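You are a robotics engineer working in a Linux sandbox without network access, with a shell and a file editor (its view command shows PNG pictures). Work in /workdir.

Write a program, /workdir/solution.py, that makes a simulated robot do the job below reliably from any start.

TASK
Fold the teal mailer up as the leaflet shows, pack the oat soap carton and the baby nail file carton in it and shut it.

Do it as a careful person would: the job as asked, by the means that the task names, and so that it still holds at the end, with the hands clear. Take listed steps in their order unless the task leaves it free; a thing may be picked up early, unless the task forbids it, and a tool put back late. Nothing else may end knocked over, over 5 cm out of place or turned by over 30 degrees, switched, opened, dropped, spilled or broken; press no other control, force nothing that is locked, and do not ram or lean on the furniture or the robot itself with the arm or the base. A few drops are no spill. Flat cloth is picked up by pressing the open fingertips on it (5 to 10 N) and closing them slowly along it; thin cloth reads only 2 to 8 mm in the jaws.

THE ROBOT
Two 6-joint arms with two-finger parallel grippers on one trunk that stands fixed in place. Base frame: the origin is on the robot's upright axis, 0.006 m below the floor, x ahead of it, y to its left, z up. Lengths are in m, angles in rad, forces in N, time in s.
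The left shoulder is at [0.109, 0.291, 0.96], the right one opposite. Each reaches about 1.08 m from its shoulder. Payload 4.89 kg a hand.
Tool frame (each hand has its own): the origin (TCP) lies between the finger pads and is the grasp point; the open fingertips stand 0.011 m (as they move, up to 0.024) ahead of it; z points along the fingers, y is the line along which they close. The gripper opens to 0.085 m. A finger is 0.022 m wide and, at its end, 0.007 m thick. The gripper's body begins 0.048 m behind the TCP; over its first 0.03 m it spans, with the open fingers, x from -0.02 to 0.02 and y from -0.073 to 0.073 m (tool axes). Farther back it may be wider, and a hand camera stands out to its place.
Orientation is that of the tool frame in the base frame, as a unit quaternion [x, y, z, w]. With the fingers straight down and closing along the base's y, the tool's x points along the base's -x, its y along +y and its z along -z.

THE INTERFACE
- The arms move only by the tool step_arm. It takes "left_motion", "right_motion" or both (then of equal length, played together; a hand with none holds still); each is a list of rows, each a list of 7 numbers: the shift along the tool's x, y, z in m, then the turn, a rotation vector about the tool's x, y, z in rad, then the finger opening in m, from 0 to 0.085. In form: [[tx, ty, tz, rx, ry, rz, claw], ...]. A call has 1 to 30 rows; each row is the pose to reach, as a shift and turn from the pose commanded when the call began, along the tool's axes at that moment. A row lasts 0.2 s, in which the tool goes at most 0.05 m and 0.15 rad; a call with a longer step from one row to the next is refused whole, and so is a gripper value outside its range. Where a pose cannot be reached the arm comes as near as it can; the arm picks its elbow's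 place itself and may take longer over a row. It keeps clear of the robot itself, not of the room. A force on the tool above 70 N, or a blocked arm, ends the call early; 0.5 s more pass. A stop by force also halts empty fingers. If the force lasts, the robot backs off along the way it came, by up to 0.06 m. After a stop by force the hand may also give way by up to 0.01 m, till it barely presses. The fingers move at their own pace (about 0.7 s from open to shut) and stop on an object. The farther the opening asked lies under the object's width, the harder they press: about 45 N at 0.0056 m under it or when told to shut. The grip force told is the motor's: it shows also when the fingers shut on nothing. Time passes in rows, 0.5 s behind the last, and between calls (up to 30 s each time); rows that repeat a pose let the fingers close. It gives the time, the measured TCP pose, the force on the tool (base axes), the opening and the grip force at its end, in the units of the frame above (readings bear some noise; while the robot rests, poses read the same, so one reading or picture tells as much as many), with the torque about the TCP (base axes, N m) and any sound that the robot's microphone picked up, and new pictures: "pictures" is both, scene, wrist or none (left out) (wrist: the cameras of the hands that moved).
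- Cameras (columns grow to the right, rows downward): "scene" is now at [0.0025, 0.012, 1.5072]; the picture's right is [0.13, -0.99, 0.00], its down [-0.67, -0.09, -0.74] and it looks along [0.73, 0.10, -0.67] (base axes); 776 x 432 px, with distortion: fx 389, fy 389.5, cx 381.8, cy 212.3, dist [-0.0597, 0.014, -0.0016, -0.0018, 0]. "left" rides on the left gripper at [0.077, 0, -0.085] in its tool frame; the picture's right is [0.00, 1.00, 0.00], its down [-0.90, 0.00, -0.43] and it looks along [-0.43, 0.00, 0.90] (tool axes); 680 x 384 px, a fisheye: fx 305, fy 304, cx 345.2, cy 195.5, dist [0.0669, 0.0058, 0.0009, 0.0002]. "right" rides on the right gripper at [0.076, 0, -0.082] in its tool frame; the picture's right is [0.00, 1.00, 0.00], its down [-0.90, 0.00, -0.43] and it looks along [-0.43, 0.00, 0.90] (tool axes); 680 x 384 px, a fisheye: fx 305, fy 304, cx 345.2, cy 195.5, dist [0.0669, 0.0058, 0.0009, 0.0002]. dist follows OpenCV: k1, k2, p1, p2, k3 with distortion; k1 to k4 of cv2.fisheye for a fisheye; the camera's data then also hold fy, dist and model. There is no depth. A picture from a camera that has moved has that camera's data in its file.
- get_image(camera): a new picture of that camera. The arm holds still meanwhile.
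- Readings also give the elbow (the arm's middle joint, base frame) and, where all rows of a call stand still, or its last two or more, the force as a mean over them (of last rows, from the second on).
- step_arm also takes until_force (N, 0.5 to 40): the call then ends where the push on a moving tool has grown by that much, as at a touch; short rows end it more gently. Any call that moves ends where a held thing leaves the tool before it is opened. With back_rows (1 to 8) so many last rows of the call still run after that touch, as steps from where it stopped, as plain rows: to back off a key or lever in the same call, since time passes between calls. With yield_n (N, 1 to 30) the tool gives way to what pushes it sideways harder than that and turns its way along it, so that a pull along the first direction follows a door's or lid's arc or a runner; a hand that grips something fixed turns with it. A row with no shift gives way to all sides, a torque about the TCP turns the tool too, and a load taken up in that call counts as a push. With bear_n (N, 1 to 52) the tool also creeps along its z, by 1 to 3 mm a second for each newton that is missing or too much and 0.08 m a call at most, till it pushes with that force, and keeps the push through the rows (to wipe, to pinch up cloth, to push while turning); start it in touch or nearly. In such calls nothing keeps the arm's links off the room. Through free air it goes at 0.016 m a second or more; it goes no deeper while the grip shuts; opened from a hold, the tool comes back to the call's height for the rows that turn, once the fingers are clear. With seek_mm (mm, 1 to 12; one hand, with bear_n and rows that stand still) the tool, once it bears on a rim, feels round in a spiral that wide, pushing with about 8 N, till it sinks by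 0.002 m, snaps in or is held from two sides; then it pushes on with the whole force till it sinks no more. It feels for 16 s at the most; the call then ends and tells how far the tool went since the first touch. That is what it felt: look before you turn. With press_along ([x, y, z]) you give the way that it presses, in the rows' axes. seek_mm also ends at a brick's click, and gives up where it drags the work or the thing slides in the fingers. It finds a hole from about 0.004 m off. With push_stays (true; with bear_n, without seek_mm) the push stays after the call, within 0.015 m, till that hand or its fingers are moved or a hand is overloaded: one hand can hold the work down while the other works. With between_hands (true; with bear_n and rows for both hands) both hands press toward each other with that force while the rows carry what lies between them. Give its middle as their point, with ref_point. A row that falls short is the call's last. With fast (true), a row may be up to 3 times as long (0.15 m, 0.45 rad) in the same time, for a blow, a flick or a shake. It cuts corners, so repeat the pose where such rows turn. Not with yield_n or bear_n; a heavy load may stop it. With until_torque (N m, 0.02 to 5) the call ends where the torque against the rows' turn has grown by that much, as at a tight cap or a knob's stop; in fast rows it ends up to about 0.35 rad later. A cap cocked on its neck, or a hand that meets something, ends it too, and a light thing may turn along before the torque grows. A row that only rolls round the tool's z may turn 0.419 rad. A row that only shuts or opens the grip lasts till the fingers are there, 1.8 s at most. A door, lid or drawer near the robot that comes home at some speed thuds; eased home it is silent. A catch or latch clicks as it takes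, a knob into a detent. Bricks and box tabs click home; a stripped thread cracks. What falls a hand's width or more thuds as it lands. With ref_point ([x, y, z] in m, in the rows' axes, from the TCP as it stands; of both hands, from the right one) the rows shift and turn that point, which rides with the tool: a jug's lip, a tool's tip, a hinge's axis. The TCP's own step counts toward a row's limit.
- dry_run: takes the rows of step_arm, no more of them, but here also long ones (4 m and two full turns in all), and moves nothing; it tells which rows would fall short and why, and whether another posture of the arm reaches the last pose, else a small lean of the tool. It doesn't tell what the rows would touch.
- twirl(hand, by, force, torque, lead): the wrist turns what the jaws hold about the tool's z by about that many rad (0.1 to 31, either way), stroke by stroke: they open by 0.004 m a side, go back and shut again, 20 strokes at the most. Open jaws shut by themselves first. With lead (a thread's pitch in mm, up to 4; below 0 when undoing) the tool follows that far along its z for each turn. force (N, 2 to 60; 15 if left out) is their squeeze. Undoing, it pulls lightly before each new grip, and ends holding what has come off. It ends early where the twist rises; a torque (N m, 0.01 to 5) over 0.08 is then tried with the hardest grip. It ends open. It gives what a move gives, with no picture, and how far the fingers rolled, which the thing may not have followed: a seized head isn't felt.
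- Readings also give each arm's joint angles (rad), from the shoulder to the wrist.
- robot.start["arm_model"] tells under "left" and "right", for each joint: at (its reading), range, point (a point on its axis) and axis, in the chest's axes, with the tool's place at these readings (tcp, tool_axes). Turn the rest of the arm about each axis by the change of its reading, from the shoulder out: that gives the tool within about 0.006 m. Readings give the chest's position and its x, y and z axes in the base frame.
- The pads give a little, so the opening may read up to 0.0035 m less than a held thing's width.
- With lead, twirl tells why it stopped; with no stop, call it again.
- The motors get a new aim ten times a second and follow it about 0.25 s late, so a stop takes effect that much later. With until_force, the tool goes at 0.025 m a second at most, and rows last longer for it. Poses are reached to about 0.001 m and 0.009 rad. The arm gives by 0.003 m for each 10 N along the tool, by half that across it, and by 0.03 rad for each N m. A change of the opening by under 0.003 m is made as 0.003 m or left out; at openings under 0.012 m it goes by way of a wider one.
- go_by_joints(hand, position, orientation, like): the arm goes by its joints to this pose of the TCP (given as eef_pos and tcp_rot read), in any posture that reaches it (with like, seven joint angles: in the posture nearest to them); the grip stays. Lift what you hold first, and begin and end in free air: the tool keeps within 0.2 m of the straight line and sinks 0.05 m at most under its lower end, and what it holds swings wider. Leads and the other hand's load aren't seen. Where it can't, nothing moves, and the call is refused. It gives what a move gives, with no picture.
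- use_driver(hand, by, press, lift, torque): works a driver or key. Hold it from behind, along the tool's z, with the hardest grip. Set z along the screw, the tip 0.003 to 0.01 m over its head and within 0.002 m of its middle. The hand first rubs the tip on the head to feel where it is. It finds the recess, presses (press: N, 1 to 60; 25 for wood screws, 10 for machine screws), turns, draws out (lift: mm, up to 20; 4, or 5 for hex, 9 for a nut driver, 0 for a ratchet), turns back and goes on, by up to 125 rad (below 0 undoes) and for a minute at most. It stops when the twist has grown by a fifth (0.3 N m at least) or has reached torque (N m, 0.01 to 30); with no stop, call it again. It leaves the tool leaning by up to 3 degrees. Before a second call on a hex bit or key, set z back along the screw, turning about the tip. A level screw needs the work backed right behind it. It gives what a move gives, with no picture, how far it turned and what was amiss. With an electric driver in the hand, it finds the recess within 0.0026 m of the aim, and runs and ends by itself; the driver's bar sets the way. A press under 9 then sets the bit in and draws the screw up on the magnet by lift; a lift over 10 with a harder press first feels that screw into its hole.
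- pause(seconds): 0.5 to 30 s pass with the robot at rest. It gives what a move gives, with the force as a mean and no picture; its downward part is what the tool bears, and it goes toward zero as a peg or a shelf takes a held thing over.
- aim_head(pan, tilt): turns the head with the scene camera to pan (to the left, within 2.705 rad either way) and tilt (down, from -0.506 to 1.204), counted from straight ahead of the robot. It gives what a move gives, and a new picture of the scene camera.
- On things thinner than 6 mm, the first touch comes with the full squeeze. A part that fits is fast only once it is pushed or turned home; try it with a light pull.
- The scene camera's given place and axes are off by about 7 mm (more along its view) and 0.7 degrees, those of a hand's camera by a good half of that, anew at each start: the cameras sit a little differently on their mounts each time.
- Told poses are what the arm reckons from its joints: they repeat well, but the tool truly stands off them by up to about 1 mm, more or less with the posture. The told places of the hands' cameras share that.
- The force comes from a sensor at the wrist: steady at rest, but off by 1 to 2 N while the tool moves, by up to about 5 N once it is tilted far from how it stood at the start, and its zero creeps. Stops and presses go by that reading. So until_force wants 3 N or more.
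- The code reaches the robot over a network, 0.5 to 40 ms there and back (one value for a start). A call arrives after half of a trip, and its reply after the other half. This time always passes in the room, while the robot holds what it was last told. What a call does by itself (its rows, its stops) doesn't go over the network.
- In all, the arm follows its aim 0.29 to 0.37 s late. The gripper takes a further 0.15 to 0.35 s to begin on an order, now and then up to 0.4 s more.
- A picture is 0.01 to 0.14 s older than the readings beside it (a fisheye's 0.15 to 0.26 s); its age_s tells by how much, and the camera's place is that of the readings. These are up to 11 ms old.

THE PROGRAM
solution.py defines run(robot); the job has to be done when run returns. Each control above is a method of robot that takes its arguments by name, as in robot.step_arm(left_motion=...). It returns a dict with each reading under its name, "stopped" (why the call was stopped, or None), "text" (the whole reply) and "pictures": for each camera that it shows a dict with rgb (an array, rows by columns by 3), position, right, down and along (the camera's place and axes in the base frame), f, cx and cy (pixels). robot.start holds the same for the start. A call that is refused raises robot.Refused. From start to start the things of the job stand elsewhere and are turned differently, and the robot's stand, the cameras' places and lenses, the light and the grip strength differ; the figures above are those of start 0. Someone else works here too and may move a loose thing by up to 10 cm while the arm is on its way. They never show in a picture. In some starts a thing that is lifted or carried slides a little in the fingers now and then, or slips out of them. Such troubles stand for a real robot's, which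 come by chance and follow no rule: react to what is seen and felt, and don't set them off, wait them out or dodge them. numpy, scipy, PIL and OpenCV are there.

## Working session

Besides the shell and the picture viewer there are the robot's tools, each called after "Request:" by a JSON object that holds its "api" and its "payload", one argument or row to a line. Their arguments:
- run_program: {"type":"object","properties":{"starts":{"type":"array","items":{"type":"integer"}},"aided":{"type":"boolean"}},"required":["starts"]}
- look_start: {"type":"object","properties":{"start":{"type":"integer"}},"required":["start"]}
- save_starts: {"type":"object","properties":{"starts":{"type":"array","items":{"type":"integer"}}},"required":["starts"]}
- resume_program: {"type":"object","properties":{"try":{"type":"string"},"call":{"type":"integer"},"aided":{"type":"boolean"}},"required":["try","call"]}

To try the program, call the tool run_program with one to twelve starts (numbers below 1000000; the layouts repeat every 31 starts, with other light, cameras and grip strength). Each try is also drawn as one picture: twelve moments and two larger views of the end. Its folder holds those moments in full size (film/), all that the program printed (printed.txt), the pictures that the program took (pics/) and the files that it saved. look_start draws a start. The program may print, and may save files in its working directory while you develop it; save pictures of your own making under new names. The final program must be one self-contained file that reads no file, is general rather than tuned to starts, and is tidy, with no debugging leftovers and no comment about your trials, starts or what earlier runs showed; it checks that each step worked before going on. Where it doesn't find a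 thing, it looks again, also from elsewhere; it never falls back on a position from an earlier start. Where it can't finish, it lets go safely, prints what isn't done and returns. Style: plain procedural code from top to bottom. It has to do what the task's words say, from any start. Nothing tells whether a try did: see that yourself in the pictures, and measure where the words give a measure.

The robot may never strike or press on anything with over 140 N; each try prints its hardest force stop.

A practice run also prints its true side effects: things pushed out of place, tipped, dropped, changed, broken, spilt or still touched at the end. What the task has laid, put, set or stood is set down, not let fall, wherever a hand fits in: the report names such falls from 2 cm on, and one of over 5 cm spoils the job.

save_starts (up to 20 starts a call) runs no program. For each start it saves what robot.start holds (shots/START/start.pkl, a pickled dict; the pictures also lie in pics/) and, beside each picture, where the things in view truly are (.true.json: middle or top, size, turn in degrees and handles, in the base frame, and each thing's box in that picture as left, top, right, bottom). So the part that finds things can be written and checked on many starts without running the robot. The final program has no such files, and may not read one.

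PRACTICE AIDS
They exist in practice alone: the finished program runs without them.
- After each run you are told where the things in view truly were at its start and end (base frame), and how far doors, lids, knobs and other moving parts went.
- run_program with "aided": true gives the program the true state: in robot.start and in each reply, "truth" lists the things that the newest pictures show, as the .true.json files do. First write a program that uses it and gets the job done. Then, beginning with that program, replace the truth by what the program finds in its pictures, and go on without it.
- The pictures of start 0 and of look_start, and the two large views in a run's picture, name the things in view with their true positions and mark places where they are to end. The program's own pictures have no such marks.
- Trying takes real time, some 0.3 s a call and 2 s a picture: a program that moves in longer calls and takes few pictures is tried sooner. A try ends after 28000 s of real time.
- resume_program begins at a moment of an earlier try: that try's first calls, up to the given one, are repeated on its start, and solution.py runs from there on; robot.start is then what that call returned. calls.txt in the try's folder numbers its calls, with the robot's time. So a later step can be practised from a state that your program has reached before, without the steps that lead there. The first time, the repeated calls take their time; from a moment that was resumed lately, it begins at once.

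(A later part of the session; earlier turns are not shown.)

```bash
cd /workdir && cat src/60_fold.py src/80_lid.py src/90_run.py
```

```text
# ---------------------------------------------------------------- folding the walls

def hold_floor(hand):
    """Holds the floor down from this hand's side, clear of the other side's wall."""
    s = SIDE[hand]
    hold_down(hand, [s * 40, 0], turn('y', s * 17) * pointing(-UP, [s, 0, 0]), 30, 38)


def pad_under(s, hinge, a, r, lean, gap=44):
    """The outer pad's end under a flap on this side, which stands at the angle a, r from a point on its hinge."""
    point = np.add(hinge, [r * cosd(a) + 1.5 * sind(a), 0, 1.5 + r * sind(a) - 1.5 * cosd(a)]) * [s, 1, 1]
    return pose(point, turn('y', s * lean) * DOWN, gap, (0, -s * gap / 2, 0))


def get_under_flap(s, hinge, length, name):
    """Lifts a flat flap by the pad's friction on its cut edge until its crease keeps it ajar, then slips the pad under it."""
    hand = HAND[s]
    for push in (11, 11, 14, 17, None):
        if known[name] > 9:
            break
        if not push:
            raise Trouble(f'the {name} flap could not be lifted')
        tcp, tool, gap = pad_under(s, hinge, 0, length + 8, 8)
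        travel({hand: [(tcp + z * UP, tool, gap) for z in (40, 9)]})
        idle, r = force(hand), length - 3.5
        touch_down(hand, (tcp - 10 * UP, tool, gap))
        pivot = hinge + (where(hand, (0, -s * gap / 2, 0)) - 1.5) * UP
        for angles in ((0,), (0,), (0, .7, 1.4, 2.2, 3, 4.5, 6.5, 9), (12, 15, 18, 21), (25, 29, 33), (39, 45, 52)):
            move(hand, *[pad_under(s, pivot, a, r - a / 25, 8 + a / 4) for a in angles], step=42 if any(angles) else 3)
            felt = (force(hand) - idle) @ [s * cosd(angles[-1]), 0, sind(angles[-1])]
            r -= np.clip((push - felt) / 3, -3, 3.5)
            if not any(angles):
                pivot[2] += np.clip(((force(hand) - idle)[2] - 3) / 3.3, -1.2, 1.2)
            elif felt < 2:
                break
        move(hand, *[arm.aim[hand]] * 10, pad_under(s, pivot, angles[-1], length + 15, 20))
        travel({hand: [pad_under(s, pivot, 35, length + 45, 30)]})
        known[name] = 18 if felt >= 2 else 1
        track([hand, 'scene'], name)
    travel({hand: [pad_under(s, hinge, 30, length + 40, 45), pad_under(s, hinge, 3, length + 15, 45)]})
    move(hand, pad_under(s, hinge, 4, length - 14, 45), step=12)


def fold_back_wall():
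    """Swings the lid, and the back wall with it, over by the left wing, so far that the wall's crease stays."""
    w, d, h = known['wide'], known['deep'], known['high']
    peak, tilt, wing = 136, 63, 53

    def carry(wall, lid, gap=0, depth=22):
        spot = [11.6 - w - depth * cosd(wing), 66.5, depth * sind(wing)]
        point = [0, d, 1.5] + turn('x', wall).apply([0, h, 0]) + turn('x', lid).apply(spot)
        return pose(point, turn('x', lid) * turn('y', wing - 90) * DOWN, gap)

    hold_down(RIGHT, [45, -30], turn('z', 35) * turn('x', 30) * DOWN, 60, 45)
    track([LEFT, 'scene'])
    hinge = [w - 11.6, d + h + 66.5, 0]
    get_under_flap(-1, hinge, 54.8, 'left wing')
    move(LEFT, *[pad_under(-1, hinge, a, r, 45) for a, r in ((20, 39), (35, 35), (45, 22))],
         *[pad_under(-1, hinge, wing, 22, 90 - wing, gap) for gap in (44, 36, 28, 20, 12)], carry(0, 0), step=12, wait=4)
    if not 1 < measured(LEFT)[2] < 6:
        raise Trouble('the left wing could not be pinched')
    move(LEFT, *[carry(a, tilt * sind(a * 90 / peak)) for a in np.linspace(0, peak, 21)], wait=20)
    move(LEFT, *[carry(*angles) for angles in np.linspace((peak, tilt), (80, 50), 9)], *[carry(80, 50, 50, 26)] * 2)
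    travel({LEFT: [carry(80, 50, 50, 85), rest_pose(LEFT)]})
    withdraw(RIGHT)
    known.update({'back': 66, 'lid': -30, 'left wing': 27})
    track(CAMERAS, 'back', 'lid', 'left wing')


def fold_front_wall():
    """Pushes the front wall up and over, from under the table's edge, while the left hand holds the floor."""
    d, h = known['deep'], known['high']

    def under(a, r):
        point = [65, -d - r * cosd(a) - 1.5 * sind(a), 1.5 + r * sind(a) - 1.5 * cosd(a)]
        return pose(point, turn('x', 45) * DOWN, 0, (-11, 0, 0))

    travel({RIGHT: [under(35, h + 70), under(-8, h + 30), under(-14, h - 4)]})
    move(RIGHT, under(0, h - 6), under(12, h - 10), *[under(a, h - 15) for a in np.linspace(24, 134, 16)], wait=20)
    travel({RIGHT: [under(a, h - 13) for a in range(120, 50, -15)] + [under(50, h + 50), rest_pose(RIGHT)]})
    known['front'] = 74
    track(CAMERAS, 'front')


def fold_ear(s, wall):
    """Bends an ear of the front or back wall far inward, so that it springs back to about square."""
    hand, end, tool = HAND[s], 1 if wall == 'back' else -1, turn('y', s * 45) * DOWN
    w, d, raised = known['wide'], known['deep'], turn('x', end * known[wall])

    def against(a, clear=0):
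        normal = raised.apply([s * sind(a), 0, -cosd(a)])
        point = [s * (w - 3.3), end * d, 1.5] + raised.apply([s * 40 * cosd(a), end * 32, 40 * sind(a)])
        spot = np.clip(3 * tool.inv().apply(normal), -1, 1) * [-11, -7, 0]
        return pose(point + (1.5 + clear) * normal, tool, 0, spot)

    tcp, *rest = against(0, 10)
    travel({hand: [(tcp + turn('z', known['yaw']).apply(by), *rest) for by in ([s * 40, 0, 60], [s * 40, 0, 10], [0, 0, 0])]})
    move(hand, *[against(a) for a in np.linspace(0, 145, 16)], wait=20)
    travel({hand: [against(a) for a in np.linspace(145, 70, 6)] + [pose([s * (w + 70), 0, 75], tool, 60)]})
    known[f'{hand} {wall} ear'] = 82
    track(CAMERAS, wall, f'{hand} {wall} ear')


def fold_until(hinge, least, fold, *arguments):
    for _ in range(3):
        fold(*arguments)
        if known[hinge] > least:
            return
    raise Trouble(f'the {hinge} crease did not stay folded')


def fold_walls_and_ears():
    fold_until('back', 40, fold_back_wall)
    hold_down(LEFT, [-45, 18], DOWN, 40, 38)
    track([RIGHT, 'scene'])
    fold_until('front', 45, fold_front_wall)
    for wall in ('front', 'back'):
        fold_until(f'right {wall} ear', 60, fold_ear, 1, wall)
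    withdraw(LEFT, RIGHT)
    hold_floor(RIGHT)
    track([LEFT, 'scene'])
    for wall in ('front', 'back'):
        fold_until(f'left {wall} ear', 60, fold_ear, -1, wall)


def raise_side(s):
    """Creases the outer side wall by standing it up together with the flap that hangs on it."""
    hand, w, h = HAND[s], known['wide'], known['high']
    get_under_flap(s, [w + h + 3.7, 0, 0], h + 1.5, f'{hand} inner')
    stages = np.linspace((6, h + 52, 45), (92, h + 40, 10), 12)
    move(hand, *[pad_under(s, [w, 0, 0], *stage) for stage in stages], wait=12)
    travel({hand: [pad_under(s, [w, 0, 0], *stage) for stage in (
        (75, h + 44, 15), (55, h + 48, 25), (55, h + 105, 25), (40, h + 110, 25))]})
    known.update({f'{hand} outer': 36, f'{hand} inner': 20})
    track([hand, 'scene'], f'{hand} outer', f'{hand} inner')


def square_walls(push):
    """Presses on the right ears and draws them together, which stands the front and back wall upright."""
    tool, x, h = pointing(-UP, [1, 0, 0]), known['wide'] + 2.2, known['high']
    tool = lean_for_reach(RIGHT, [x, 0, h + 30], tool, 'y') * tool

    def ridge(gap):
        return np.sqrt((h + 3) ** 2 - (52 - gap / 2) ** 2)

    lift_off(RIGHT)
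    travel({RIGHT: [shifted(RIGHT, 45 * UP), pose([x, 0, h + 30], tool, 84), pose([x, 0, h + 13], tool, 84)]})
    idle = force(RIGHT)
    touch_down(RIGHT, pose([x, 0, h - 12], tool, 84))
    y, z = 0, where(RIGHT)[2] - push / 3.3 - ridge(84)
    for gap in range(78, 29, -6):
        move(RIGHT, shifted(RIGHT, 0 * UP, gap), pose([x, y, z + ridge(gap)], tool, gap), wait=2)
        felt = force(RIGHT) - idle
        y, z = y + np.clip(felt[1] / 8, -1, 1), z + np.clip((felt[2] - push) / 5, -1.5, 1.5)


def on_inner(outer, inner, r):
    """The spot (|X|, Z) on an inner wall, r from its hinge; the outer and the inner wall stand at these angles to the table."""
    length = known['high'] + 6.5
    return np.array([known['wide'] + length * cosd(outer) + r * cosd(inner) + 1.5 * sind(inner),
                     1.5 + length * sind(outer) + r * sind(inner) - 1.5 * cosd(inner)])


def upper_pad(s, spot, lean, gap):
    return pose([s * spot[0], 0, spot[1]], turn('y', s * lean) * DOWN, gap, (0, s * gap / 2, 0))


def roll_inner_wall(s, stages):
    """One finger rolls the inner wall over the ears while the other backs the outer wall. Tells if it went freely."""
    hand, idle = HAND[s], force(HAND[s])[2]
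    for inner, r, below in stages:
        spot = on_inner(90, inner, r)
        across = spot - [known['wide'] + 2.7, known['high'] - below]
        move(hand, upper_pad(s, spot, np.degrees(np.arctan2(across[1], -across[0])), np.hypot(*across)), step=5, wait=1)
        if force(hand)[2] - idle > 14:
            return False
    return True


def roll_side(s):
    """Rolls a side until its double wall stands between the pads. The first side needs the walls held upright."""
    hand = HAND[s]
    over = [(135, 46, 7), (150, 44, 13), (165, 42, 20), (180, 40, 21), (190, 39, 22)]
    down = [(200, 39, 23), (210, 38, 25), (220, 38, 27), (230, 38, 29), (240, 38, 30), (250, 38, 30)]
    for attempt in range(3):
        if not known['locked']:
            square_walls(11 + 3 * attempt)
        if not attempt:
            travel({hand: [upper_pad(s, on_inner(8, a, r), 46, 14) for a, r in ((45, 115), (20, 85), (24, 48))]})
            move(hand, *[upper_pad(s, on_inner(a, a + 28, 48), 54, min(60, 1.5 * a)) for a in range(16, 89, 8)], step=15)
        if roll_inner_wall(s, down if attempt else over + down):
            break
        roll_inner_wall(s, down[2::-2] + over[-1:])
    else:
        raise Trouble(f'the {hand} inner wall jammed')
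    tool = lean_for_reach(hand, [s * known['wide'], 0, 32], DOWN, 'x') * DOWN
    move(hand, pose([s * (known['wide'] - 3.5), 0, 32], tool, 9), wait=4)
    if not known['locked']:
        lift_off(RIGHT)
        hold_floor(RIGHT)
    move(hand, pose([s * (known['wide'] - 4.3), 0, 32], tool, 15), wait=2)


def seat_side(s):
    """The pads keep the tabs over their slots while the palm presses the ridge down. Tells whether they clicked."""
    hand, x, top = HAND[s], s * (known['wide'] - 3.5), known['high'] - 41

    def astride(depth, gap):
        return pose([x, 36, top - depth], turn('x', 38) * DOWN, gap)

    arm.heard, gap = '', 8.5
    move(hand, astride(-6, 15), *[astride(0, 15)] * 2, *[astride(0, gap)] * 4, step=10)
    x = where(hand)[0]
    for depth in range(12, 50, 4):
        push = np.linalg.norm(force(hand))
        gap = 12.5 if push > 40 else gap
        stopped = move_hands({hand: [astride(depth + 7 * (push > 62), gap)]}, step=6, wait=3 * int(push > 40))
        if stopped or push > 62 or arm.heard.count('click') > 1:
            break
    move_hands({hand: [astride(0, gap)]}, wait=1)
    return 'click' in arm.heard


def fold_side(s):
    hand = HAND[s]
    fold_until(f'{hand} outer', 18, raise_side, s)
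    roll_side(s)
    if not any(seat_side(s) for _ in range(3)):
        raise Trouble(f'the {hand} tabs did not click')
    move(hand, *[shifted(hand, 0 * UP, 30)] * 3, shifted(hand, [0, -36, 70], 30))
    withdraw(LEFT, RIGHT)
    known['locked'] += [f'{hand} {part}' for part in ('outer', 'top', 'inner', 'front ear', 'back ear')]
    known.update(dict.fromkeys(known['locked'], 90), front=88, back=88)
    track(CAMERAS, 'lid', 'left wing')


def fold_sides():
    fold_side(-1)
    hold_floor(LEFT)
    track([RIGHT, 'scene'])
    fold_side(1)


# ---------------------------------------------------------------- shutting the lid

def lid_opening():
    return 180 - known['back'] - known['lid']


def on_lid(opening, point):
    """A point of the lid's own frame (y from its hinge along it, z to its inner side), with the lid so far open."""
    return [0, known['deep'] + 1, known['high'] + 1.5] + turn('x', 180 - opening).apply(point)


def on_wing(s, opening, wing, gap=0, back=0):
    """The pads on both faces of a wing; the fingers come slantwise over its outer corner."""
    bent, out = turn('y', -s * wing), np.array([s * sind(38), cosd(38), 0])
    point = [s * (known['wide'] - 11.6), 0, 0] + bent.apply([s * 30, 62, 0] + back * out)
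    return pose(on_lid(opening, point), turn('x', 180 - opening) * bent * pointing(-out, [s, 0, 0]), gap)


def pinch_wing(s):
    hand, wing = HAND[s], f'{HAND[s]} wing'

    def astride(gap, back=0):
        return on_wing(s, lid_opening(), max(known[wing], 12), gap, back)

    for _ in range(3):
        travel({hand: [astride(64, 70)]})
        track([hand, 'scene'])
        move(hand, astride(64, 60), *[astride(gap) for gap in (64, 44, 26, 12, 0)], step=20, wait=3)
        if 1 < measured(hand)[2] < 6:
            known[wing] = max(known[wing], 12)
            return
        travel({hand: [astride(64), astride(64), astride(64, 70), rest_pose(hand)]})
        track(CAMERAS, 'lid', wing)
    raise Trouble(f'the {wing} could not be pinched')


def let_wing_go(s):
    """Opens just a little, and outward, so that the inner finger passes the tuck flap on its way back."""
    tcp, tool, gap = shifted(HAND[s], [3 * s, 0, 0], 14)
    travel({HAND[s]: [(tcp, tool, gap)] * 3 + [(tcp - tool.apply(70 * UP), tool, gap)]})


def swing_lid(opening, wings):
    """Swings the lid by the held wings, {side: angle}, and bends them to these angles on the way."""
    paths = {HAND[s]: [on_wing(s, *angles) for angles in np.linspace(
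        (lid_opening(), known[f'{HAND[s]} wing']), (opening, wing), 14)] for s, wing in wings.items()}
    if move_hands(paths, step=15, wait=2):
        raise Trouble('the lid could not be swung')
    known.update({f'{HAND[s]} wing': wing for s, wing in wings.items()}, lid=180 - opening - known['back'])


def fold_tuck_flap():
    """Bends the tuck flap well past square with the left hand's shut fingers."""
    tool, opening = turn('y', -15) * DOWN, lid_opening()

    def against(a, clear=0):
        point = [50, 2 * known['deep'] - 3.1, 0] + turn('x', a).apply([0, 42, -1.5 - clear])
        return pose(on_lid(opening, point), tool, 0, (11 * np.clip(3 * cosd(a + 90 - opening), -1, 1), 7, 0))

    travel({LEFT: [pose([-130, 60, 265], tool), pose([45, 85, 255], tool), against(0, 12)]})
    move(LEFT, *[against(a) for a in np.linspace(0, 130, 15)], wait=18)
    travel({LEFT: [against(a) for a in np.linspace(130, 60, 6)] + [against(60, 30), pose([-170, 30, 235], tool, 64)]})
    known['tuck'] = 70
    track([LEFT, 'scene'], 'tuck')


def fold_lid_flaps():
    """Folds the tuck flap and both wings, and lowers the lid by its wings until they are inside the side walls."""
    track(CAMERAS, 'lid', 'left wing')
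    pinch_wing(-1)
    swing_lid(90, {-1: known['left wing']})
    pinch_wing(1)
    let_wing_go(-1)
    fold_until('tuck', 55, fold_tuck_flap)
    pinch_wing(-1)
    wings = {-1: 94, 1: 94}
    swing_lid(100, wings)
    swing_lid(80, wings)
    # Close to the robot the left wrist could not bend far enough to leave its wing, so the hands push the mailer off.
    known.update(zip('xyz', to_room([0, max(0, 655 - np.hypot(*to_mailer(shoulder(LEFT))[:2])), 0])))
    swing_lid(54, wings)


def on_top(opening, lean, gap, back=0):
    """The left hand with its rear finger on the lid and its other finger out beyond the lid's front edge."""
    tool = turn('x', lean) * turn('y', -20) * pointing(-UP, [-1, 0, 0])
    return pose(on_lid(opening, [-20, 2 * known['deep'] - 35.1, -1.5]), tool, gap, (11, gap / 2, back))


def steer_tuck_flap_in():
    """Takes the lid's front edge in the fork of the left fingers and bends the flap in behind the front wall.

    Tells whether it went freely."""
    def fork(opening, tuck, back=0):
        _, y, z = turn('x', 180 - opening).apply([0, 32, 1.5] + turn('x', tuck).apply([0, 36, -1.5]))
        return on_top(opening, np.degrees(np.arctan2(-z, -y)), np.hypot(y, z), back)

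    track([LEFT, 'scene'], 'tuck')
    travel({LEFT: [fork(lid_opening(), known['tuck'] - 12, back) for back in (60, 25)]})
    move(LEFT, fork(lid_opening(), known['tuck'] - 12), step=8)
    if measured(RIGHT)[2] < 10:
        let_wing_go(1)
        travel({RIGHT: [rest_pose(RIGHT)]})
    for stage in ((52, 80), (49, 92), (44, 105), (37, 118), (29, 118), (22, 116)):
        move(LEFT, fork(*stage), step=5, wait=1)
        if force(LEFT)[2] > 20:
            return False
    move(LEFT, *[on_top(*stage) for stage in ((22, 30, 44), (21, 20, 50), (19, 10, 56), (15, 0, 60))], step=8)
    return True


def lid_is_shut():
    """Looks from low beside the lid, where a gap or a flap left outside would show."""
    withdraw(LEFT)
    travel({LEFT: [pose([-200, 20, 50], turn('y', -55) * DOWN, 84)]})
    known.update({'lid': 180 - known['back'], 'tuck': 90, 'left wing': 90, 'right wing': 90})
    views = track(CAMERAS, 'lid')
    travel({LEFT: [rest_pose(LEFT)]})
    return lid_opening() < 5 and max(score(views, tuck=tuck) for tuck in range(-15, 61, 15)) < 1.05 * score(views)


def shut_lid():
    let_wing_go(-1)
    travel({LEFT: [rest_pose(LEFT)]})
    for beyond in (6, 10, 14):
        if lid_opening() < 30:
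            travel({LEFT: [on_top(lid_opening() + 10, 0, 60, back) for back in (40, 0)]})
        if lid_opening() < 30 or steer_tuck_flap_in():
            move(LEFT, *[on_top(opening, -1, 60) for opening in (10, 4, 0, -beyond)], step=3, wait=15, until_force=25)
        if lid_is_shut():
            return
    raise Trouble('the lid is not shut with its flaps inside')


# ---------------------------------------------------------------- the job

def let_go():
    """Opens each hand a little and backs it off along its fingers."""
    for hand in (LEFT, RIGHT):
        tcp, tool, gap = arm.aim[hand]
        gap = min(84, gap + 15)
        try:
            move_hands({hand: [(tcp, tool, gap)] * 3 + [(tcp + 30 * UP - tool.apply(70 * UP), tool, gap)]}, step=15)
        except arm.robot.Refused as refusal:
            print(f'The {hand} hand could not be backed off: {refusal}')


def run(robot):
    begin(robot)
    steps = [(lay_blank_ready, 'laying the blank ready'),
             (fold_walls_and_ears, 'folding the front and back wall with their ears'),
             (fold_sides, 'rolling and locking the side walls'),
             (pack_cartons, 'packing both cartons'),
             (fold_lid_flaps, "folding the lid's flaps"),
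             (shut_lid, 'shutting the lid')]
    for index, (step, _) in enumerate(steps):
        try:
            step()
        except (Trouble, robot.Refused) as trouble:
            let_go()
            print(f'Stopped: {trouble}. Not done: {", ".join(words for _, words in steps[index:])}.')
            return
    print('The mailer is folded, packed and shut.')
```

```bash
cd /workdir && cat src/70_pack.py; cat full.py dev/wrap.py lg.py vw.py sub.py
```

```text
# ---------------------------------------------------------------- packing the cartons

def foot_of(carton):
    return to_mailer([carton[key] for key in 'xyz'])


def laid_at(carton, point):
    """The same carton with its foot on a point of the mailer's frame and its length along Y."""
    return dict(carton, yaw=known['yaw'], **dict(zip('xyz', to_room(point))))


def berth(name, carton, s):
    """The carton's place on this side of the mailer's floor, a finger's thickness from the other one."""
    return np.array([s * (54 + carton['wide'] / 2 - USUAL_SIZE[name]['wide']), 2, CARD])


def on_carton(carton, lean, gap, back=0):
    """The fingers either side of the carton, or so far short of it; near a side wall they lean away from that."""
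    x, y, _ = foot_of(carton)
    roll = -np.sign(x) * np.clip(1.1 * (abs(x) + carton['wide'] / 2 - 48), 0, 25) * (abs(x) < 85 and abs(y) < 55)
    point = [0, 8 * sind(lean), 3 + 11 * sind(lean) + carton['wide'] / 2 * sind(abs(roll))]
    return *pose(point, turn('y', roll) * turn('x', lean) * DOWN, carton['wide'], (0, 0, back), carton)[:2], gap


def lies_packed(carton):
    """Whether the carton is inside, clear of where the lid's wings and tuck flap go."""
    x, y, _ = to_mailer(np.c_[carton_corners(carton), [0] * 4]).T
    return abs(x).max() < known['wide'] - 15 and 6 - known['deep'] < y.min() and y.max() < known['deep']


def toward_shoulder(hand, point):
    """The heading with which a hand at this point has its camera toward its shoulder."""
    x, y, _ = to_mailer(shoulder(hand)) - point
    return np.degrees(np.arctan2(x, -y))


def look_inside(hand):
    tool = lean_for_reach(hand, [0, 20, 125], DOWN, 'y') * DOWN
    travel({hand: [shifted(hand, UP * max(0, 110 - where(hand)[2])), pose([0, 20, 10], tool, 84, (0, 0, 115))]})
    return take_views(hand)[0]


def look_for(name):
    """Looks for a carton on the tray, between the tray and the mailer, in the mailer, and last from the head."""
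    tray = to_mailer([*known['tray'].mean(0), known['z']])
    for point, back in ((tray, 170), (np.array([210, 40, 0]), 170), (tray + [50, 50, 0], 260)):
        tool = turn('z', toward_shoulder(RIGHT, point)) * turn('x', 25) * DOWN
        travel({RIGHT: [pose(point, tool, 84, (0, 0, back))]})
        carton = find_carton(*take_views(RIGHT), name)
        if carton and foot_of(carton)[0] > known['wide']:
            return carton
    withdraw(RIGHT)
    carton = find_carton(look_inside(LEFT), name)
    withdraw(LEFT)
    travel({RIGHT: [rest_pose(RIGHT, 430)]})
    carton = carton or find_carton(*take_views('scene'), name)
    if not carton:
        raise Trouble(f'the {name} was not found')
    return carton


def lid_clearance(hand, target):
    rims = np.concatenate([np.linspace(a, b, 5) @ axes.T[:2] + origin for axes, origin, outline in folded(known)
                           for a, b in zip(outline, np.roll(outline, 1, 0))])
    balls = arm_balls(hand, target)[:34]
    return (np.linalg.norm(rims[rims[:, 2] > known['z'] + 75, None] - balls[:, :3], axis=2) - balls[:, 3]).min()


def both_ways(carton):
    """The carton as seen from either of its ends, as far as a wrist can turn that way."""
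    headings = (carton['yaw'] - known['yaw'] + np.array([0, 180])) % 360 - 180
    return [dict(carton, yaw=known['yaw'] + heading) for heading in headings if abs(heading) < 125]


def awkwardness(hand, targets):
    """Grows as the arm comes near the lid at these targets; infinite if it would meet the lid or fall short."""
    if min(spare_reach(hand, target) for target in targets) < 8:
        return np.inf
    tight = max(0, -min(lid_clearance(hand, target) for target in targets))
    return 2 * tight if tight < 20 else np.inf


def choose_grasp(carton, goal):
    """The hand, the carton turned to its better end, and the lean with which to carry it to the goal; or None."""
    def cost(grasp):
        hand, turned, lean = grasp
        if spare_reach(hand, on_carton(laid_at(turned, goal + 75 * UP), lean, 70)) < 8:
            return np.inf
        targets = [on_carton(dict(turned, z=turned['z'] + up), lean, 70) for up in (0, 35)]
        return lean + abs(turned['yaw'] - known['yaw']) / 6 + 15 * (hand == LEFT) + awkwardness(hand, targets)

    best = min(product((RIGHT, LEFT), both_ways(carton), range(0, 37, 6)), key=cost)
    return best if cost(best) < np.inf else None


def draw_nearer(name, carton):
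    """Slides a carton that is too far off to be grasped along the tray, with shut fingers that lean over its far side."""
    def stroke(turned, lean, roll):
        return [pose([np.sign(roll) * (drawn - carton['wide'] / 2 - 14), 8 * sind(lean), carton['high'] + z],
                     turn('y', roll) * turn('x', lean) * DOWN, state=turned)
                for drawn, z in ((50, 70), (-8, 12), (-11, -10), (min(105, 3.5 * abs(roll)), -5))]

    def cost(stance):
        return stance[1] / 4 + abs(stance[2]) + awkwardness(RIGHT, stroke(*stance))

    best = min(product(both_ways(carton), (0, 10, 20), range(-46, 47, 4)), key=cost)
    if cost(best) == np.inf:
        raise Trouble(f'the {name} is out of reach')
    travel({RIGHT: stroke(*best)[:2]})
    move(RIGHT, *stroke(*best)[2:], until_force=6)
    travel({RIGHT: [shifted(RIGHT, 50 * UP)]})
    known['tray drawn'] = True


def push_tray_back():
    """The light tray comes part of the way with a carton that is drawn along it; spread fingers push it back."""
    for _ in range(2):
        travel({RIGHT: [rest_pose(RIGHT, 430)]})
        tray = find_tray(*take_views('scene'), known['edge'])
        if tray is None or not 18 < np.linalg.norm((tray - known['tray']).mean(0)) < 220:
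            return
        here, home = (to_mailer([*corners.mean(0), known['z'] + 4]) for corners in (tray, known['tray']))
        way = unit(home - here)
        rim = min(r for r in range(140) if cv2.pointPolygonTest(tray, to_room(here - r * way)[:2].tolist(), False) < 0)
        start, tool = here - (rim + 30) * way, pointing(-UP, -way)
        travel({RIGHT: [pose(start + z * UP, tool, 50) for z in (90, 25)]})
        move(RIGHT, pose(start, tool, 50), pose(home - (rim + 8) * way, tool, 50), until_force=6)
        travel({RIGHT: [shifted(RIGHT, 12 * UP - 8 * way), shifted(RIGHT, 90 * UP - 20 * way)]})


def reach_round(hand, name, carton, lean):
    """Brings the open fingers down either side of the carton, looking on the way. Gives the carton as last seen."""
    for back, tolerance in ((130, 60), (55, 12)):
        travel({hand: [on_carton(carton, lean, carton['wide'] + 22, back)]})
        view, = take_views(hand)
        seen = (back > 100 and find_carton(view, name)) or see_again(view, name, carton, dict(x=4, y=4, yaw=6, wide=4))
        if not seen or np.linalg.norm(foot_of(seen) - foot_of(carton)) > tolerance:
            return None
        carton = dict(seen, yaw=carton['yaw'] + (seen['yaw'] - carton['yaw'] + 90) % 180 - 90)
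    if move(hand, on_carton(carton, lean, carton['wide'] + 22), until_force=5, wait=2):
        return None
    slide = slid_by(hand, name, carton)
    return carton if slide is not None and np.hypot(*slide[:2]) < 8 else None


def grip_lightly(hand, carton, lean):
    """Jaws sent well under a carton's width crush it, so each stroke ends just a hair tighter. Gives the opening."""
    gap = carton['wide'] + 3.5
    while gap > carton['wide'] - 3:
        move(hand, *[on_carton(carton, lean, gap + 7)] * 2, on_carton(carton, lean, gap), wait=3)
        squeeze = arm.now[f'{hand}_finger_force']
        if squeeze > 1.8:
            return gap
        gap -= .15 if squeeze > .5 else .35
    return None


def slid_by(hand, name, carton):
    """How far the held carton is from where it should be, or None if it has left the fingers."""
    seen = see_again(*take_views(hand), name, carton, dict(x=4, y=4, z=4))
    return foot_of(seen) - foot_of(carton) if seen and seen['z'] > carton['z'] - carton['high'] else None


def carry_in(hand, name, carton, lean, gap, s):
    """Carries the carton low over the table, lifts it over the wall and sets it down. Tells whether it got there."""
    goal, over = berth(name, carton, s), known['high'] + 12
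    stops = [dict(carton, z=carton['z'] + 33), laid_at(carton, [200, 0, 36])] if abs(foot_of(carton)[0]) > 85 else []
    if stops:
        if move(hand, *[on_carton(stop, lean, gap) for stop in stops], step=25, wait=2, carrying=True):
            return False
        track([HAND[-SIDE[hand]], 'scene'])
        slide = slid_by(hand, name, stops[-1])
        if slide is None and arm.now[f'{hand}_finger_force'] < .7:
            return False
        goal[1] -= 0 if slide is None else np.clip(slide[1], -12, 12)
        stops = [laid_at(carton, point) for point in ([145, 0, over], [*goal[:2], over], [*goal[:2], over - 5])]
        if move(hand, *[on_carton(stop, lean, gap) for stop in stops], step=25, carrying=True):
            return False
    stops = [laid_at(carton, goal + z * UP) for z in (3, -1.5)]
    move(hand, *[on_carton(stop, min(lean, 30), gap) for stop in stops], until_force=4, carrying=True)
    if where(hand)[2] < 30:
        return True
    stops = [laid_at(carton, point) for point in ([*goal[:2], over], [180, 0, over], [180, 0, 0])]
    move(hand, *[on_carton(stop, lean, gap) for stop in stops], step=15, carrying=True)
    return False


def pack_carton(name, s):
    for _ in range(8):
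        carton = look_for(name)
        if lies_packed(carton):
            return
        grasp = choose_grasp(carton, berth(name, carton, s))
        if not grasp:
            draw_nearer(name, carton)
            continue
        hand, carton, lean = grasp
        if hand == LEFT:
            travel({RIGHT: [rest_pose(RIGHT, 430)]})
        carton = reach_round(hand, name, carton, lean)
        gap = carton and grip_lightly(hand, carton, lean)
        arrived = gap and carry_in(hand, name, carton, lean, gap, s)
        if carton:
            tcp, tool, gap = shifted(hand, 0 * UP, carton['wide'] + 9)
            travel({hand: [(tcp, tool, gap)] * 3 + [(tcp + tool.apply(-30 * UP), tool, gap)]})
        carton = arrived and find_carton(look_inside(hand), name)
        withdraw(hand)
        if carton and lies_packed(carton):
            return
    raise Trouble(f'the {name} could not be packed')


def pack_cartons():
    """Packs the carton that is easier to reach first, on the side of the floor that is farther from the tray."""
    far = {name: np.linalg.norm(foot_of(look_for(name)) - to_mailer(shoulder(RIGHT))) for name in (SOAP, FILES)}
    for name, s in zip(sorted(far, key=far.get), (-1, 1)):
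        known['packed'].append(s)
        pack_carton(name, s)
    if known.get('tray drawn'):
        push_tray_back()
    withdraw(LEFT, RIGHT)


import sys; sys.path.insert(0,'/workdir/dev')
from wrap import *
from main import *
STAGES=[('place',lay_blank_ready),('walls',fold_walls_and_ears),('sides',fold_sides),('pack',pack_cartons),('flaps',fold_lid_flaps),('home',shut_lid)]
def run(robot):
    play(robot,STAGES)
"""dev wrapper: logs every call against the truth, stores views, checkpoints between stages"""
import sys,pickle,re,time,os,traceback; sys.path.insert(0,'/workdir/dev')
import numpy as np, cv2, main as m
from main import arm, known
np.set_printoptions(precision=1,suppress=True,linewidth=200)
def log(*a):
    with open('log.txt','a') as f: print(re.sub(r'\[ +','[',re.sub(' +',' ',' '.join(map(str,a)))),file=f)
def key(n):
    n=n.replace('teal mailer ','').replace('wall top','top').replace(' wall','').replace('lid wing','wing').replace(' flap','')
    return n
def ab(k): return ''.join(w[0] for w in k.split()) if ' ' in k else k
class Proxy:
    def __init__(s,robot): s.r=robot; s.start=robot.start; s.Refused=robot.Refused; s.n=0; s.T={}; s.seen={}; s.note(robot.start); s.lastM=None
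    def note(s,r):
        s.new=[t for t in (r.get('truth') or []) if isinstance(t,dict)]
        s.T.update({t['name']:t for t in s.new})
    def changes(s):
        o=[]
        for t in s.new:
            if 'now' in t and abs(t['now']-s.seen.get(t['name'],0))>=2: s.seen[t['name']]=t['now']; o.append(f"{ab(key(t['name']))}={t['now']:.0f}")
            if t['name']=='teal mailer' and 'x' in known:
                e=np.r_[m.to_mailer(np.array(t['centre'])*1000)-[0,0,1.5],(t['yaw']-known['yaw']+180)%360-180,t['tilt']]
                if s.lastM is None or abs(e-s.lastM).max()>.7: s.lastM=e; o.append(f'M{e}')
            if 'carton' in t['name'] or 'tray' in t['name']:
                e=np.r_[np.array(t['centre'])*1000,t['yaw'],t.get('tilt',0)]; old=s.seen.setdefault(t['name'],e)
                if abs(e-old).max()>2.5 and 'x' in known: s.seen[t['name']]=e; o.append(f"{t['name'].split()[-2]}{np.r_[m.to_mailer(e[:3]),(e[3]-known['yaw']+90)%180-90,e[4]]}")
        return ' '.join(o)
    def step_arm(s,**k):
        hands=[h for h in ('left','right') if h+'_motion' in k]
        r=s.r.step_arm(**k,**({'pictures':DEBUG[0]} if DEBUG[0] else {})); s.n+=1; s.note(r); arm.now=r
        f=sys._getframe(1)
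        while f.f_code.co_name in ('move','move_hands','travel','touch_down'): f=f.f_back
        ex=[re.sub(r'; the commanded.*|approached as far as the arm can','',l)[:170] for l in r['text'].split('\n') if (l.split(':')[0] not in r or l.startswith('stopped') or 'hear' in l or 'out of reach' in l) and 'as much as was asked' not in l and not l.startswith('pic')]
        log(s.n,f"{f.f_code.co_name}:{f.f_lineno}",*[f"{h[0]}{m.where(h)} F{m.force(h)} g{r[h+'_finger_gap']*1000:.1f}/{r[h+'_finger_force']}" for h in hands if 'x' in known],'STOP' if r['stopped'] else '',*ex,s.changes())
        return r
    def get_image(s,camera):
        r=s.r.get_image(camera=camera); s.n+=1; s.note(r); p=r['pictures'][camera]
        pickle.dump(dict(camera=camera,pic=dict(p,rgb=cv2.imencode('.png',p['rgb'])[1]),now={k:v for k,v in arm.now.items() if k!='pictures'},truth=s.new,known=dict(known),model=arm.model),open(f'v{s.n:03d}.pkl','wb'))
        c=s.changes()
        if c: log(s.n,'see',c)
        return r
    def __getattr__(s,name):
        def f(**k): s.n+=1; log(s.n,name,k if name!='dry_run' else ''); return getattr(s.r,name)(**k)
        return f
DEBUG=[None]; CHEAT=[False]
def play(robot,stages,resume=None):
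    px=Proxy(robot); t0=time.time()
    if resume:
        px.n,k,arm.aim,arm.model,st=pickle.load(open(f'/workdir/runs/{resume[0]}/s{resume[1]:03d}.pkl','rb')); known.clear(); known.update({'packed':[],**k}); known.setdefault('locked',[h for h in m.HINGES[4:] if 'wing' not in h]*int(known['right top']>45)); known.update(dict.fromkeys(known['locked'],90)); arm.robot=px; px.start=st; arm.now={**st,**robot.start}
    else: m.begin(px)
    if hasattr(m,'track') and not hasattr(m,'track0'):
        m.track0=m.track
        def track(*a,**k):
            px=arm.robot; px.T={n:t for n,t in px.T.items() if 'now' not in t}; q=m.track0(*a,**k); px.lastM=None; T={key(n):t['now'] for n,t in px.T.items() if 'now' in t}; px.new=[t for t in px.T.values() if t['name']=='teal mailer']
            log(px.n,'TRACK','%.2f'%np.divide(*m.agreement(q,known)[::-1]),px.changes(),*[f"{ab(h)} {known[h]:.0f}/{T.get(h,np.nan):.0f}" for h in m.HINGES if h not in known['locked'] and abs(known[h]-T.get(h,known[h]))>4])
            if CHEAT[0]:
                known.update({h:T[h] for h in m.HINGES if h in T and known[h]}); t=px.T['teal mailer']; known.update(x=t['centre'][0]*1000,y=t['centre'][1]*1000) if abs(px.lastM[:2]).max()>1.5 else 0
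            return q
        m.track=track
        fc,sb=m.find_carton,m.slid_by
        def find(v,n):
            c=fc(v,n); t=arm.robot.T.get(n)
            log('FIND',v['camera'],n[:4],c and m.foot_of(c)[:2],c and 'w%.1f'%c['wide'],c and t and np.r_[c['x']-t['centre'][0]*1000,c['y']-t['centre'][1]*1000,(c['yaw']-t['yaw']+90)%180-90,c['wide']-t['size'][0]*1000,c['long']-t['size'][1]*1000]); return c
        def slid(*a): r=sb(*a); log('SLID',r); return r
        m.find_carton,m.slid_by=find,slid
    for name,f in stages:
        pickle.dump((px.n,dict(known),arm.aim,arm.model,{k:v for k,v in {**px.start,**arm.now}.items() if k!='pictures'}),open(f's{px.n:03d}.pkl','wb'))
        log(f'== {name} @{px.n} t={arm.now["time_s"]:.0f} real={time.time()-t0:.0f}')
        try: f()
        except Exception as e:
            log('FAILED',name,repr(e) if isinstance(e,m.Trouble) else traceback.format_exc()[-900:]); m.take_views('scene','left','right'); return
    pickle.dump((px.n,dict(known),arm.aim,arm.model,{k:v for k,v in {**px.start,**arm.now}.items() if k!='pictures'}),open(f's{px.n:03d}.pkl','wb'))
    log(f'== END @{px.n} t={arm.now["time_s"]:.0f} real={time.time()-t0:.0f}')
import sys,re,glob
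# lg.py RUNGLOB [from-stage] : short log (keeps first and last line of a run of calls from the same source line); -s = stages, tracks and trouble only
short='-s' in sys.argv; A=[a for a in sys.argv[1:] if a!='-s']
for f in sorted(glob.glob(f'/workdir/runs/{A[0]}*/log.txt')):
    L=open(f).read().split('\n'); print('#',f.split('/')[-2])
    if len(A)>1: L=L[next((i for i,l in enumerate(L) if re.match('(== )?'+A[1]+r'\b',l)),len(L)):]
    if len(A)>2: L=L[:next((i for i,l in enumerate(L) if re.match('(== )?'+A[2]+r'\b',l)),len(L))]
    k=[(re.findall(r'^\d+ (\w+:\d+)',l) or [i])[0] for i,l in enumerate(L)]; out=[]
    for i,l in enumerate(L):
        if short:
            if re.match(r'\d+ \w+:\d+|\d+ see',l) and not re.search('of reach|crack|thud|blocked',l) or re.fullmatch(r'\d+ TRACK [\d.]+ M\[[^]]*\] ?',l) or l.startswith('FIND') and 'None' not in l: continue
        elif 0<i<len(L)-1 and k[i-1]==k[i]==k[i+1] and not re.search('STOP|heard',l): continue
        out.append(re.sub(r'(\d)\.(?=[] ])',r'\1',l)[:200])
    print('\n'.join(out[:110]))
# vw.py RUN n n n ... : views with the model drawn in (as known at that time)
from dev.off import *
run=sorted(glob.glob(f'/workdir/runs/{sys.argv[1]}*'))[0]; tiles=[]
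def draw(v,st=None):
    im=v['rgb'].copy()
    for axes,origin,outline in folded(st or known):
        p=np.concatenate([np.linspace(a,b,6) for a,b in zip(outline,np.roll(outline,-1,0))])@axes.T[:2]+origin
        cv2.polylines(im,[np.int32(project(v,p).clip(-2000,2000)*8)],True,(255,0,0),1,cv2.LINE_AA,3)
    return im
if __name__=='__main__':
    for n in sys.argv[2:]:
        v,T=load(f'{run}/v{abs(int(n)):03d}.pkl'); im=draw(v) if int(n)>0 else v['rgb'].copy()
        if v['camera']=='scene':
            c=np.int32(project(v,to_room([0,30,50]))).clip([170,96],[776-170,432-96]); im=cv2.resize(im[c[1]-96:c[1]+96,c[0]-170:c[0]+170],None,fx=2,fy=2,interpolation=cv2.INTER_CUBIC)
        cv2.putText(im,f"{n} {v['camera']}",(5,18),0,.6,(255,255,0),2); tiles.append(im)
    tile(tiles,2)
def sub(f,a,b):
    f='/workdir/src/'+f+'.py' if '.' not in f else f
    s=open(f).read(); assert s.count(a)==1,(f,s.count(a),a); open(f,'w').write(s.replace(a,b))
```

```bash
cd /workdir && python lg.py 056_start11/ flaps; python lg.py 056_start9/ flaps
```

```text
(no output)
```

```bash
cd /workdir && python lg.py 056_start3/ flaps; python lg.py 056_start4/ flaps
```

```text
(no output)
```

```bash
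cd /workdir && ls runs | tail -14; ls runs/056_start11* | head -20
```

```text
055_start44
055_start5
056_start11
056_start12
056_start14
056_start2
056_start28
056_start3
056_start31
056_start4
056_start6
056_start7
056_start8
056_start9
calls.txt
film
film.png
log.txt
pics
printed.txt
s000.pkl
s023.pkl
s102.pkl
s218.pkl
s287.pkl
s313.pkl
solution.py
v002.pkl
v004.pkl
v005.pkl
v011.pkl
v013.pkl
v014.pkl
v016.pkl
```

```bash
cd /workdir && sed -i "s#glob.glob(f'/workdir/runs/{A\[0\]}\*/log.txt')#(glob.glob(f'/workdir/runs/{A[0]}/log.txt') or glob.glob(f'/workdir/runs/{A[0]}*/log.txt'))#" lg.py && sed -i "s#run=sorted(glob.glob(f'/workdir/runs/{sys.argv\[1\]}\*'))\[0\]#run=sorted(glob.glob(f'/workdir/runs/{sys.argv[1]}*'),key=len)[0]#" vw.py && python lg.py 056_start11 flaps; python lg.py 056_start9 flaps
```

```text
# 056_start11
== flaps @287 t=518 real=877
290 TRACK 0.02 M[0.9 -0.9 0.9 0.1 0 ]
291 pinch_wing:1297 l[-146.7 96.3 179.9] F[-0.9 -0.4 -1.9] g63.6/0.0 
293 TRACK 0.02 M[0.6 -0.8 0.9 0.3 0 ]
294 pinch_wing:1299 l[-108 81.2 123.6] F[-0.1 -1 -1.1] g3.2/80.2 M[-0.4 -0.9 0.9 0.3 0 ]
295 swing_lid:1318 l[-108.2 44.4 127.5] F[-0.2 -1.7 0.2] g3.2/80.2 M[2 5.4 0.9 2.3 0 ] soap[-28.1 4.1 14.4 3.3 0 ] file[35.1 6 12.4 2.3 0 ] lid=-1 back=91
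296 pinch_wing:1297 r[153 42.7 181.8] F[3.6 -2.1 -1.4] g64.9/0.0 
298 TRACK 0.03 M[2.6 -1.2 0.9 -0 0 ]
299 pinch_wing:1299 r[111.2 50 125.7] F[2.7 -3 -1.6] g2.7/79.9 M[2.5 -0.2 0.9 -0 0 ] rw=12
300 let_wing_go:1311 l[-148.6 23.7 181.6] F[-0.2 -2.3 -0.9] g14.1/0.2 M[-0.9 5.6 0.9 -4 0 ] soap[-30.1 7.5 14.4 -3 0 ] file[32.5 1.9 12.4 -4 0 ] rw=8 lw=27
301 fold_tuck_flap:1331 l[57.2 80.4 218.7] F[0.2 0.2 -0.9] g0.0/68.9 M[-1 7.6 0.9 -5 0 ] soap[-31.3 10.5 14.4 -4 0 ]
302 fold_tuck_flap:1332 l[56.4 12.3 152 ] F[-0.3 -1 3.3] g0.0/68.7 M[0.3 3.6 0.9 -2 0 ] soap[-28.9 4.6 14.4 -1 0 ] tuck=126
303 fold_tuck_flap:1332 l[56.4 12.3 152 ] F[-0.3 -1 3.2] g0.0/68.8 
304 fold_tuck_flap:1333 l[-170.2 29.9 235.2] F[-0.1 -0.3 -0.5] g64.5/0.1 M[-4.3 12.3 0.9 -8 0 ] soap[-33.6 15.3 14.4 -7 0 ] file[28.3 4.6 12.4 -8 0 ] rw=4 tuck=73
306 TRACK 0.04 M[0.9 -0.2 0.9 -0.3 0 ]
307 pinch_wing:1297 l[-147.6 22.1 181.1] F[0.1 -2.2 -0.6] g64.5/0.0 
309 TRACK 0.03 M[-0.8 -1.2 0.9 -0.4 0 ] lw 23/27
310 pinch_wing:1299 l[-109.2 45.1 126.6] F[0.3 -1.7 -1.4] g2.7/80.1 M[-2 -0.4 0.9 -1.4 0 ] lw=24
311 swing_lid:1318 l[-79.9 38.5 130.9] F[0.1 -0.7 0.5] g2.7/80.0 r[80.2 38.6 130.4] F[0.7 -0.8 -1.4] g2.7/79.9 M[-0.1 -0 0.9 -0.4 0 ] rw=94 lw=94 lid=-11
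313 swing_lid:1318 l[-80.2 -3.8 97.2] F[0.8 -2 2.3] g2.7/79.9 r[79.8 -3.3 97 ] F[-0 -1 0.5] g2.7/80.0 M[-0.3 0.9 0.9 -0.4 0 ] soap[-30.6 -5.3 14.4 0.6 0 ] file[34.3 -8.3 12.4 -0.4 0 ] lid=35
== home @313 t=572 real=1008
314 let_wing_go:1311 l[-79.7 -70.2 116.6] F[1.4 -2.5 0.9] g14.1/0.1 M[-0.1 -0 0.9 -0.4 0 ] lw=87
315 shut_lid:1395 l[-199.6 -80.6 180.5] F[-0.1 -0.7 -1.4] g84.0/0.1 
317 TRACK 0.05 M[0 -0.9 0.9 0 0 ]
318 steer_tuck_flap_in:1370 l[-17.9 -7.3 163.9] F[-0.5 0.2 -2.2] g60.1/0.1 
319 steer_tuck_flap_in:1371 l[-10.1 -14.9 142.1] F[-1.2 0.4 -1 ] g60.1/0.0 
320 let_wing_go:1311 r[80.7 -70.7 116.2] F[-0.1 -2.2 -3.4] g14.1/0.1 M[-1.3 -4.2 0.9 0 0 ] soap[-30.9 -9.5 14.4 1 0 ] file[34.1 -12 12.4 0 0 ] lid=30 rw=86
321 steer_tuck_flap_in:1374 r[200.4 -80.1 180.1] F[3.2 -1.3 -0.5] g84.0/0.0 M[-0.9 -6.2 0.9 0 0 ] tuck=75
322 steer_tuck_flap_in:1376 l[-9.5 -15.3 136.8] F[0.1 0.8 0.8] g54.4/0.1 M[-0.3 -9.1 0.9 0 0 ] soap[-31 -13.6 14.4 1 0 ] file[33.9 -16.1 12.4 1 0 ] tuck=95 lid=28 lw=84
325 steer_tuck_flap_in:1376 l[-9.6 -22.7 112.2] F[0.2 -1.9 1.2] g37.6/3.2 STOP stopped in row 4 (left hand): the held thing left the tool M[-0.4 -32.6 0.9 1 0 ] soap[-31.7 -34.2 14.4 1 0 ] file[34.2 -
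327 steer_tuck_flap_in:1376 l[-10.5 -25.2 106.7] F[-0.3 1.3 20.1] g38.4/7.4 M[-0.9 -39.9 0.9 4 0 ] soap[-30.6 -44.2 14.4 4 0 ] file[34.5 -42.6 12.4 3 0 ] tuck=148 lt=95 li=85
328 withdraw:633 l[-200.1 -79.4 180.4] F[-0.4 -0.9 -1.6] g84.4/0.1 M[-16.4 -53.4 0.9 17 0 ] soap[-44.9 -63.6 14.4 18 0 ] file[19 -46.9 12.4 17 0 ] lw=54 rw=55 tuck=85 lid=7
329 lid_is_shut:1386 l[-200.4 20.2 49.5] F[-1.1 -1.2 -2.6] g84.4/0.1 
332 TRACK 0.06 M[0.3 -1.4 0.9 0 0 ] lw 83/54 rw 90/55
333 lid_is_shut:1389 l[-200.3 -79.7 179.9] F[-1 -1.9 -1.1] g84.4/0.0 
335 TRACK 0.03 M[-1.1 -0.5 0.9 0.2 0 ] tuck 89/85 rw 91/55
336 steer_tuck_flap_in:1370 l[-18.3 45.2 180.5] F[-0.9 0.9 -2.9] g55.6/0.0 
337 steer_tuck_flap_in:1371 l[-9.3 30.8 163.2] F[-2 0.5 -2.1] g55.6/0.1 
338 steer_tuck_flap_in:1376 l[-9.5 -15.4 135.8] F[-1 0.8 1.7] g52.7/0.9 M[-0.5 -28.6 0.9 3.2 0 ] soap[-31.8 -31 14.4 4.2 0 ] file[35.5 -29.6 12.4 3.2 0 ] tuck=118 lid=14
342 steer_tuck_flap_in:1376 l[-10.9 -26.1 109.1] F[-2 1.7 28.4] g38.9/8.5 M[1 -46.8 1.9 4.2 2 ] tuck=152 lid=24 rt=95 ri=85
343 withdraw:633 l[-199.9 -79.1 180.6] F[-0.4 -1.2 -1.3] g84.4/0.0 M[-19.4 -50.1 0.9 21.2 0 ] soap[-48.4 -60.7 14.4 22.2 0 ] file[15.7 -39 12.4 21.2 0 ] tuck=89 lid=7
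344 lid_is_shut:1386 l[-200.7 19.7 50.5] F[-1.2 -1.5 -1.9] g84.4/0.1 
347 TRACK 0.04 M[0 -1.8 0.9 -0 0 ] lw 86/53 rw 93/51
348 lid_is_shut:1389 l[-200.1 -79.4 180 ] F[-1.2 -1.6 -0.5] g84.4/0.1 
350 TRACK 0.03 M[-0.7 -1 0.9 0.1 0 ] lw 86/53 rw 95/51
351 steer_tuck_flap_in:1370 l[-17.7 44.6 180.2] F[-1.6 0.3 -2.3] g54.4/0.1 
352 steer_tuck_flap_in:1371 l[-9 30 161.7] F[-2.1 0.5 -2.2] g54.4/0.1 
353 steer_tuck_flap_in:1376 l[-9.9 -15.6 135.9] F[-1.3 0.1 1.5] g54.4/1.1 M[4.8 -10.3 1.9 1.1 5 ] soap[-26.9 -11.5 13.4 2.1 5 ] file[41.1 -13.4 15.4 1.1 5 ] tuck=106 lid=22
358 steer_tuck_flap_in:1376 l[-12.8 -35 96.9] F[-10.1 -8.6 28.9] g48.7/0.3 M[19.4 -35.2 1.9 -4.9 20 ] soap[-30.9 -51.8 0.4 -3.9 20 ] file[43.7 -51.4 15.4 -4.9 20 ] lid=24 tuck=140 lw=49 rw=48
359 lift_off:625 l[-10.2 -31.4 104.4] F[-0.3 -2.2 0.3] g38.9/1.5 M[26.1 -35.1 4.9 -9.9 24 ] soap[-25.6 -47.8 1.4 -9.9 24 ] file[48.7 -54.9 17.4 -9.9 24 ] lid=17 tuck=149
360 withdraw:633 l[-199.4 -80.1 180 ] F[-1.5 -1.8 -0.8] g84.0/0.1 heard: thud, thud M[-27.4 -83.6 -739.1 14.1 0 ] soap[-94.3 -104.5 -711.6 10.1 90 ] file[-154.7 -219.7 -730.6 -49.9 0 ]
361 lid_is_shut:1386 l[-200.4 20.1 50.2] F[-1.5 -1.9 -0.7] g84.0/0.0 
FAILED home Trouble('the mailer does not look as it should')
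365 see M[-579.1 -54.9 -739.1 -66.9 0 ]

# 056_start9
== flaps @287 t=516 real=881
290 TRACK 0.05 M[0.4 -1.5 0 -0.2 0 ]
291 pinch_wing:1297 l[-148.4 100.7 177.7] F[4.1 1.9 0.1] g64.7/0.0 
293 TRACK 0.06 M[-1 -0.9 0 -0.4 0 ]
294 pinch_wing:1299 l[-109.1 83.3 122.6] F[4.2 1.8 0.1] g2.9/82.0 M[-1 0.1 0 0.6 0 ]
295 swing_lid:1318 l[-109.1 44.8 127.1] F[2.6 1.5 1.1] g2.9/82.3 M[0 3 0 1.6 0 ] file[37 6.8 11.5 1.6 0 ] lid=-1 back=91
296 pinch_wing:1297 r[153.2 42.6 181.2] F[-1.1 0.6 -0.6] g64.7/0.1 M[-0 2 0 1.6 0 ]
298 TRACK 0.06 M[1.6 -0.6 0 0.2 0 ]
299 pinch_wing:1299 r[111.4 51.3 126.3] F[-1.7 0.6 -0.8] g3.2/81.8 M[2.6 0.4 0 0.2 0 ] soap[-31.4 2.5 14.5 1.2 0 ] rw=12
300 let_wing_go:1311 l[-148.8 27.4 181.5] F[2.8 0.3 -1.6] g14.0/0.2 M[-1.3 5.5 0 -2.8 0 ] soap[-35.1 9.6 14.5 -2.8 0 ] file[36.8 6.3 11.5 -2.8 0 ] rw=8
301 fold_tuck_flap:1331 l[57.1 82.8 217.8] F[2 0.7 -0.9] g0.0/69.8 M[-2.2 8.5 0 -4.8 0 ] soap[-36 13.6 14.5 -3.8 0 ]
302 fold_tuck_flap:1332 l[56.2 13.7 151.3] F[0.7 -0.7 2.3] g0.0/70.1 tuck=126
303 fold_tuck_flap:1332 l[56.2 13.7 151.3] F[0.8 -0.6 1.8] g0.0/69.8 M[-3.1 9.6 0 -5.8 0 ] file[35.9 9.3 11.5 -4.8 0 ] rw=6
304 fold_tuck_flap:1333 l[-170.1 30 235.4] F[1.3 0.5 -0.6] g63.6/0.0 M[-6 14.7 0 -8.8 0 ] soap[-38.7 21.7 14.5 -7.8 0 ] file[33 11.4 11.5 -8.8 0 ] rw=2 tuck=73
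307 see M[1.5 2.5 0 -4.8 0 ]
FAILED flaps Trouble('the mailer does not look as it should')
308 see M[1.4 3.5 0 -5.8 0 ]
```

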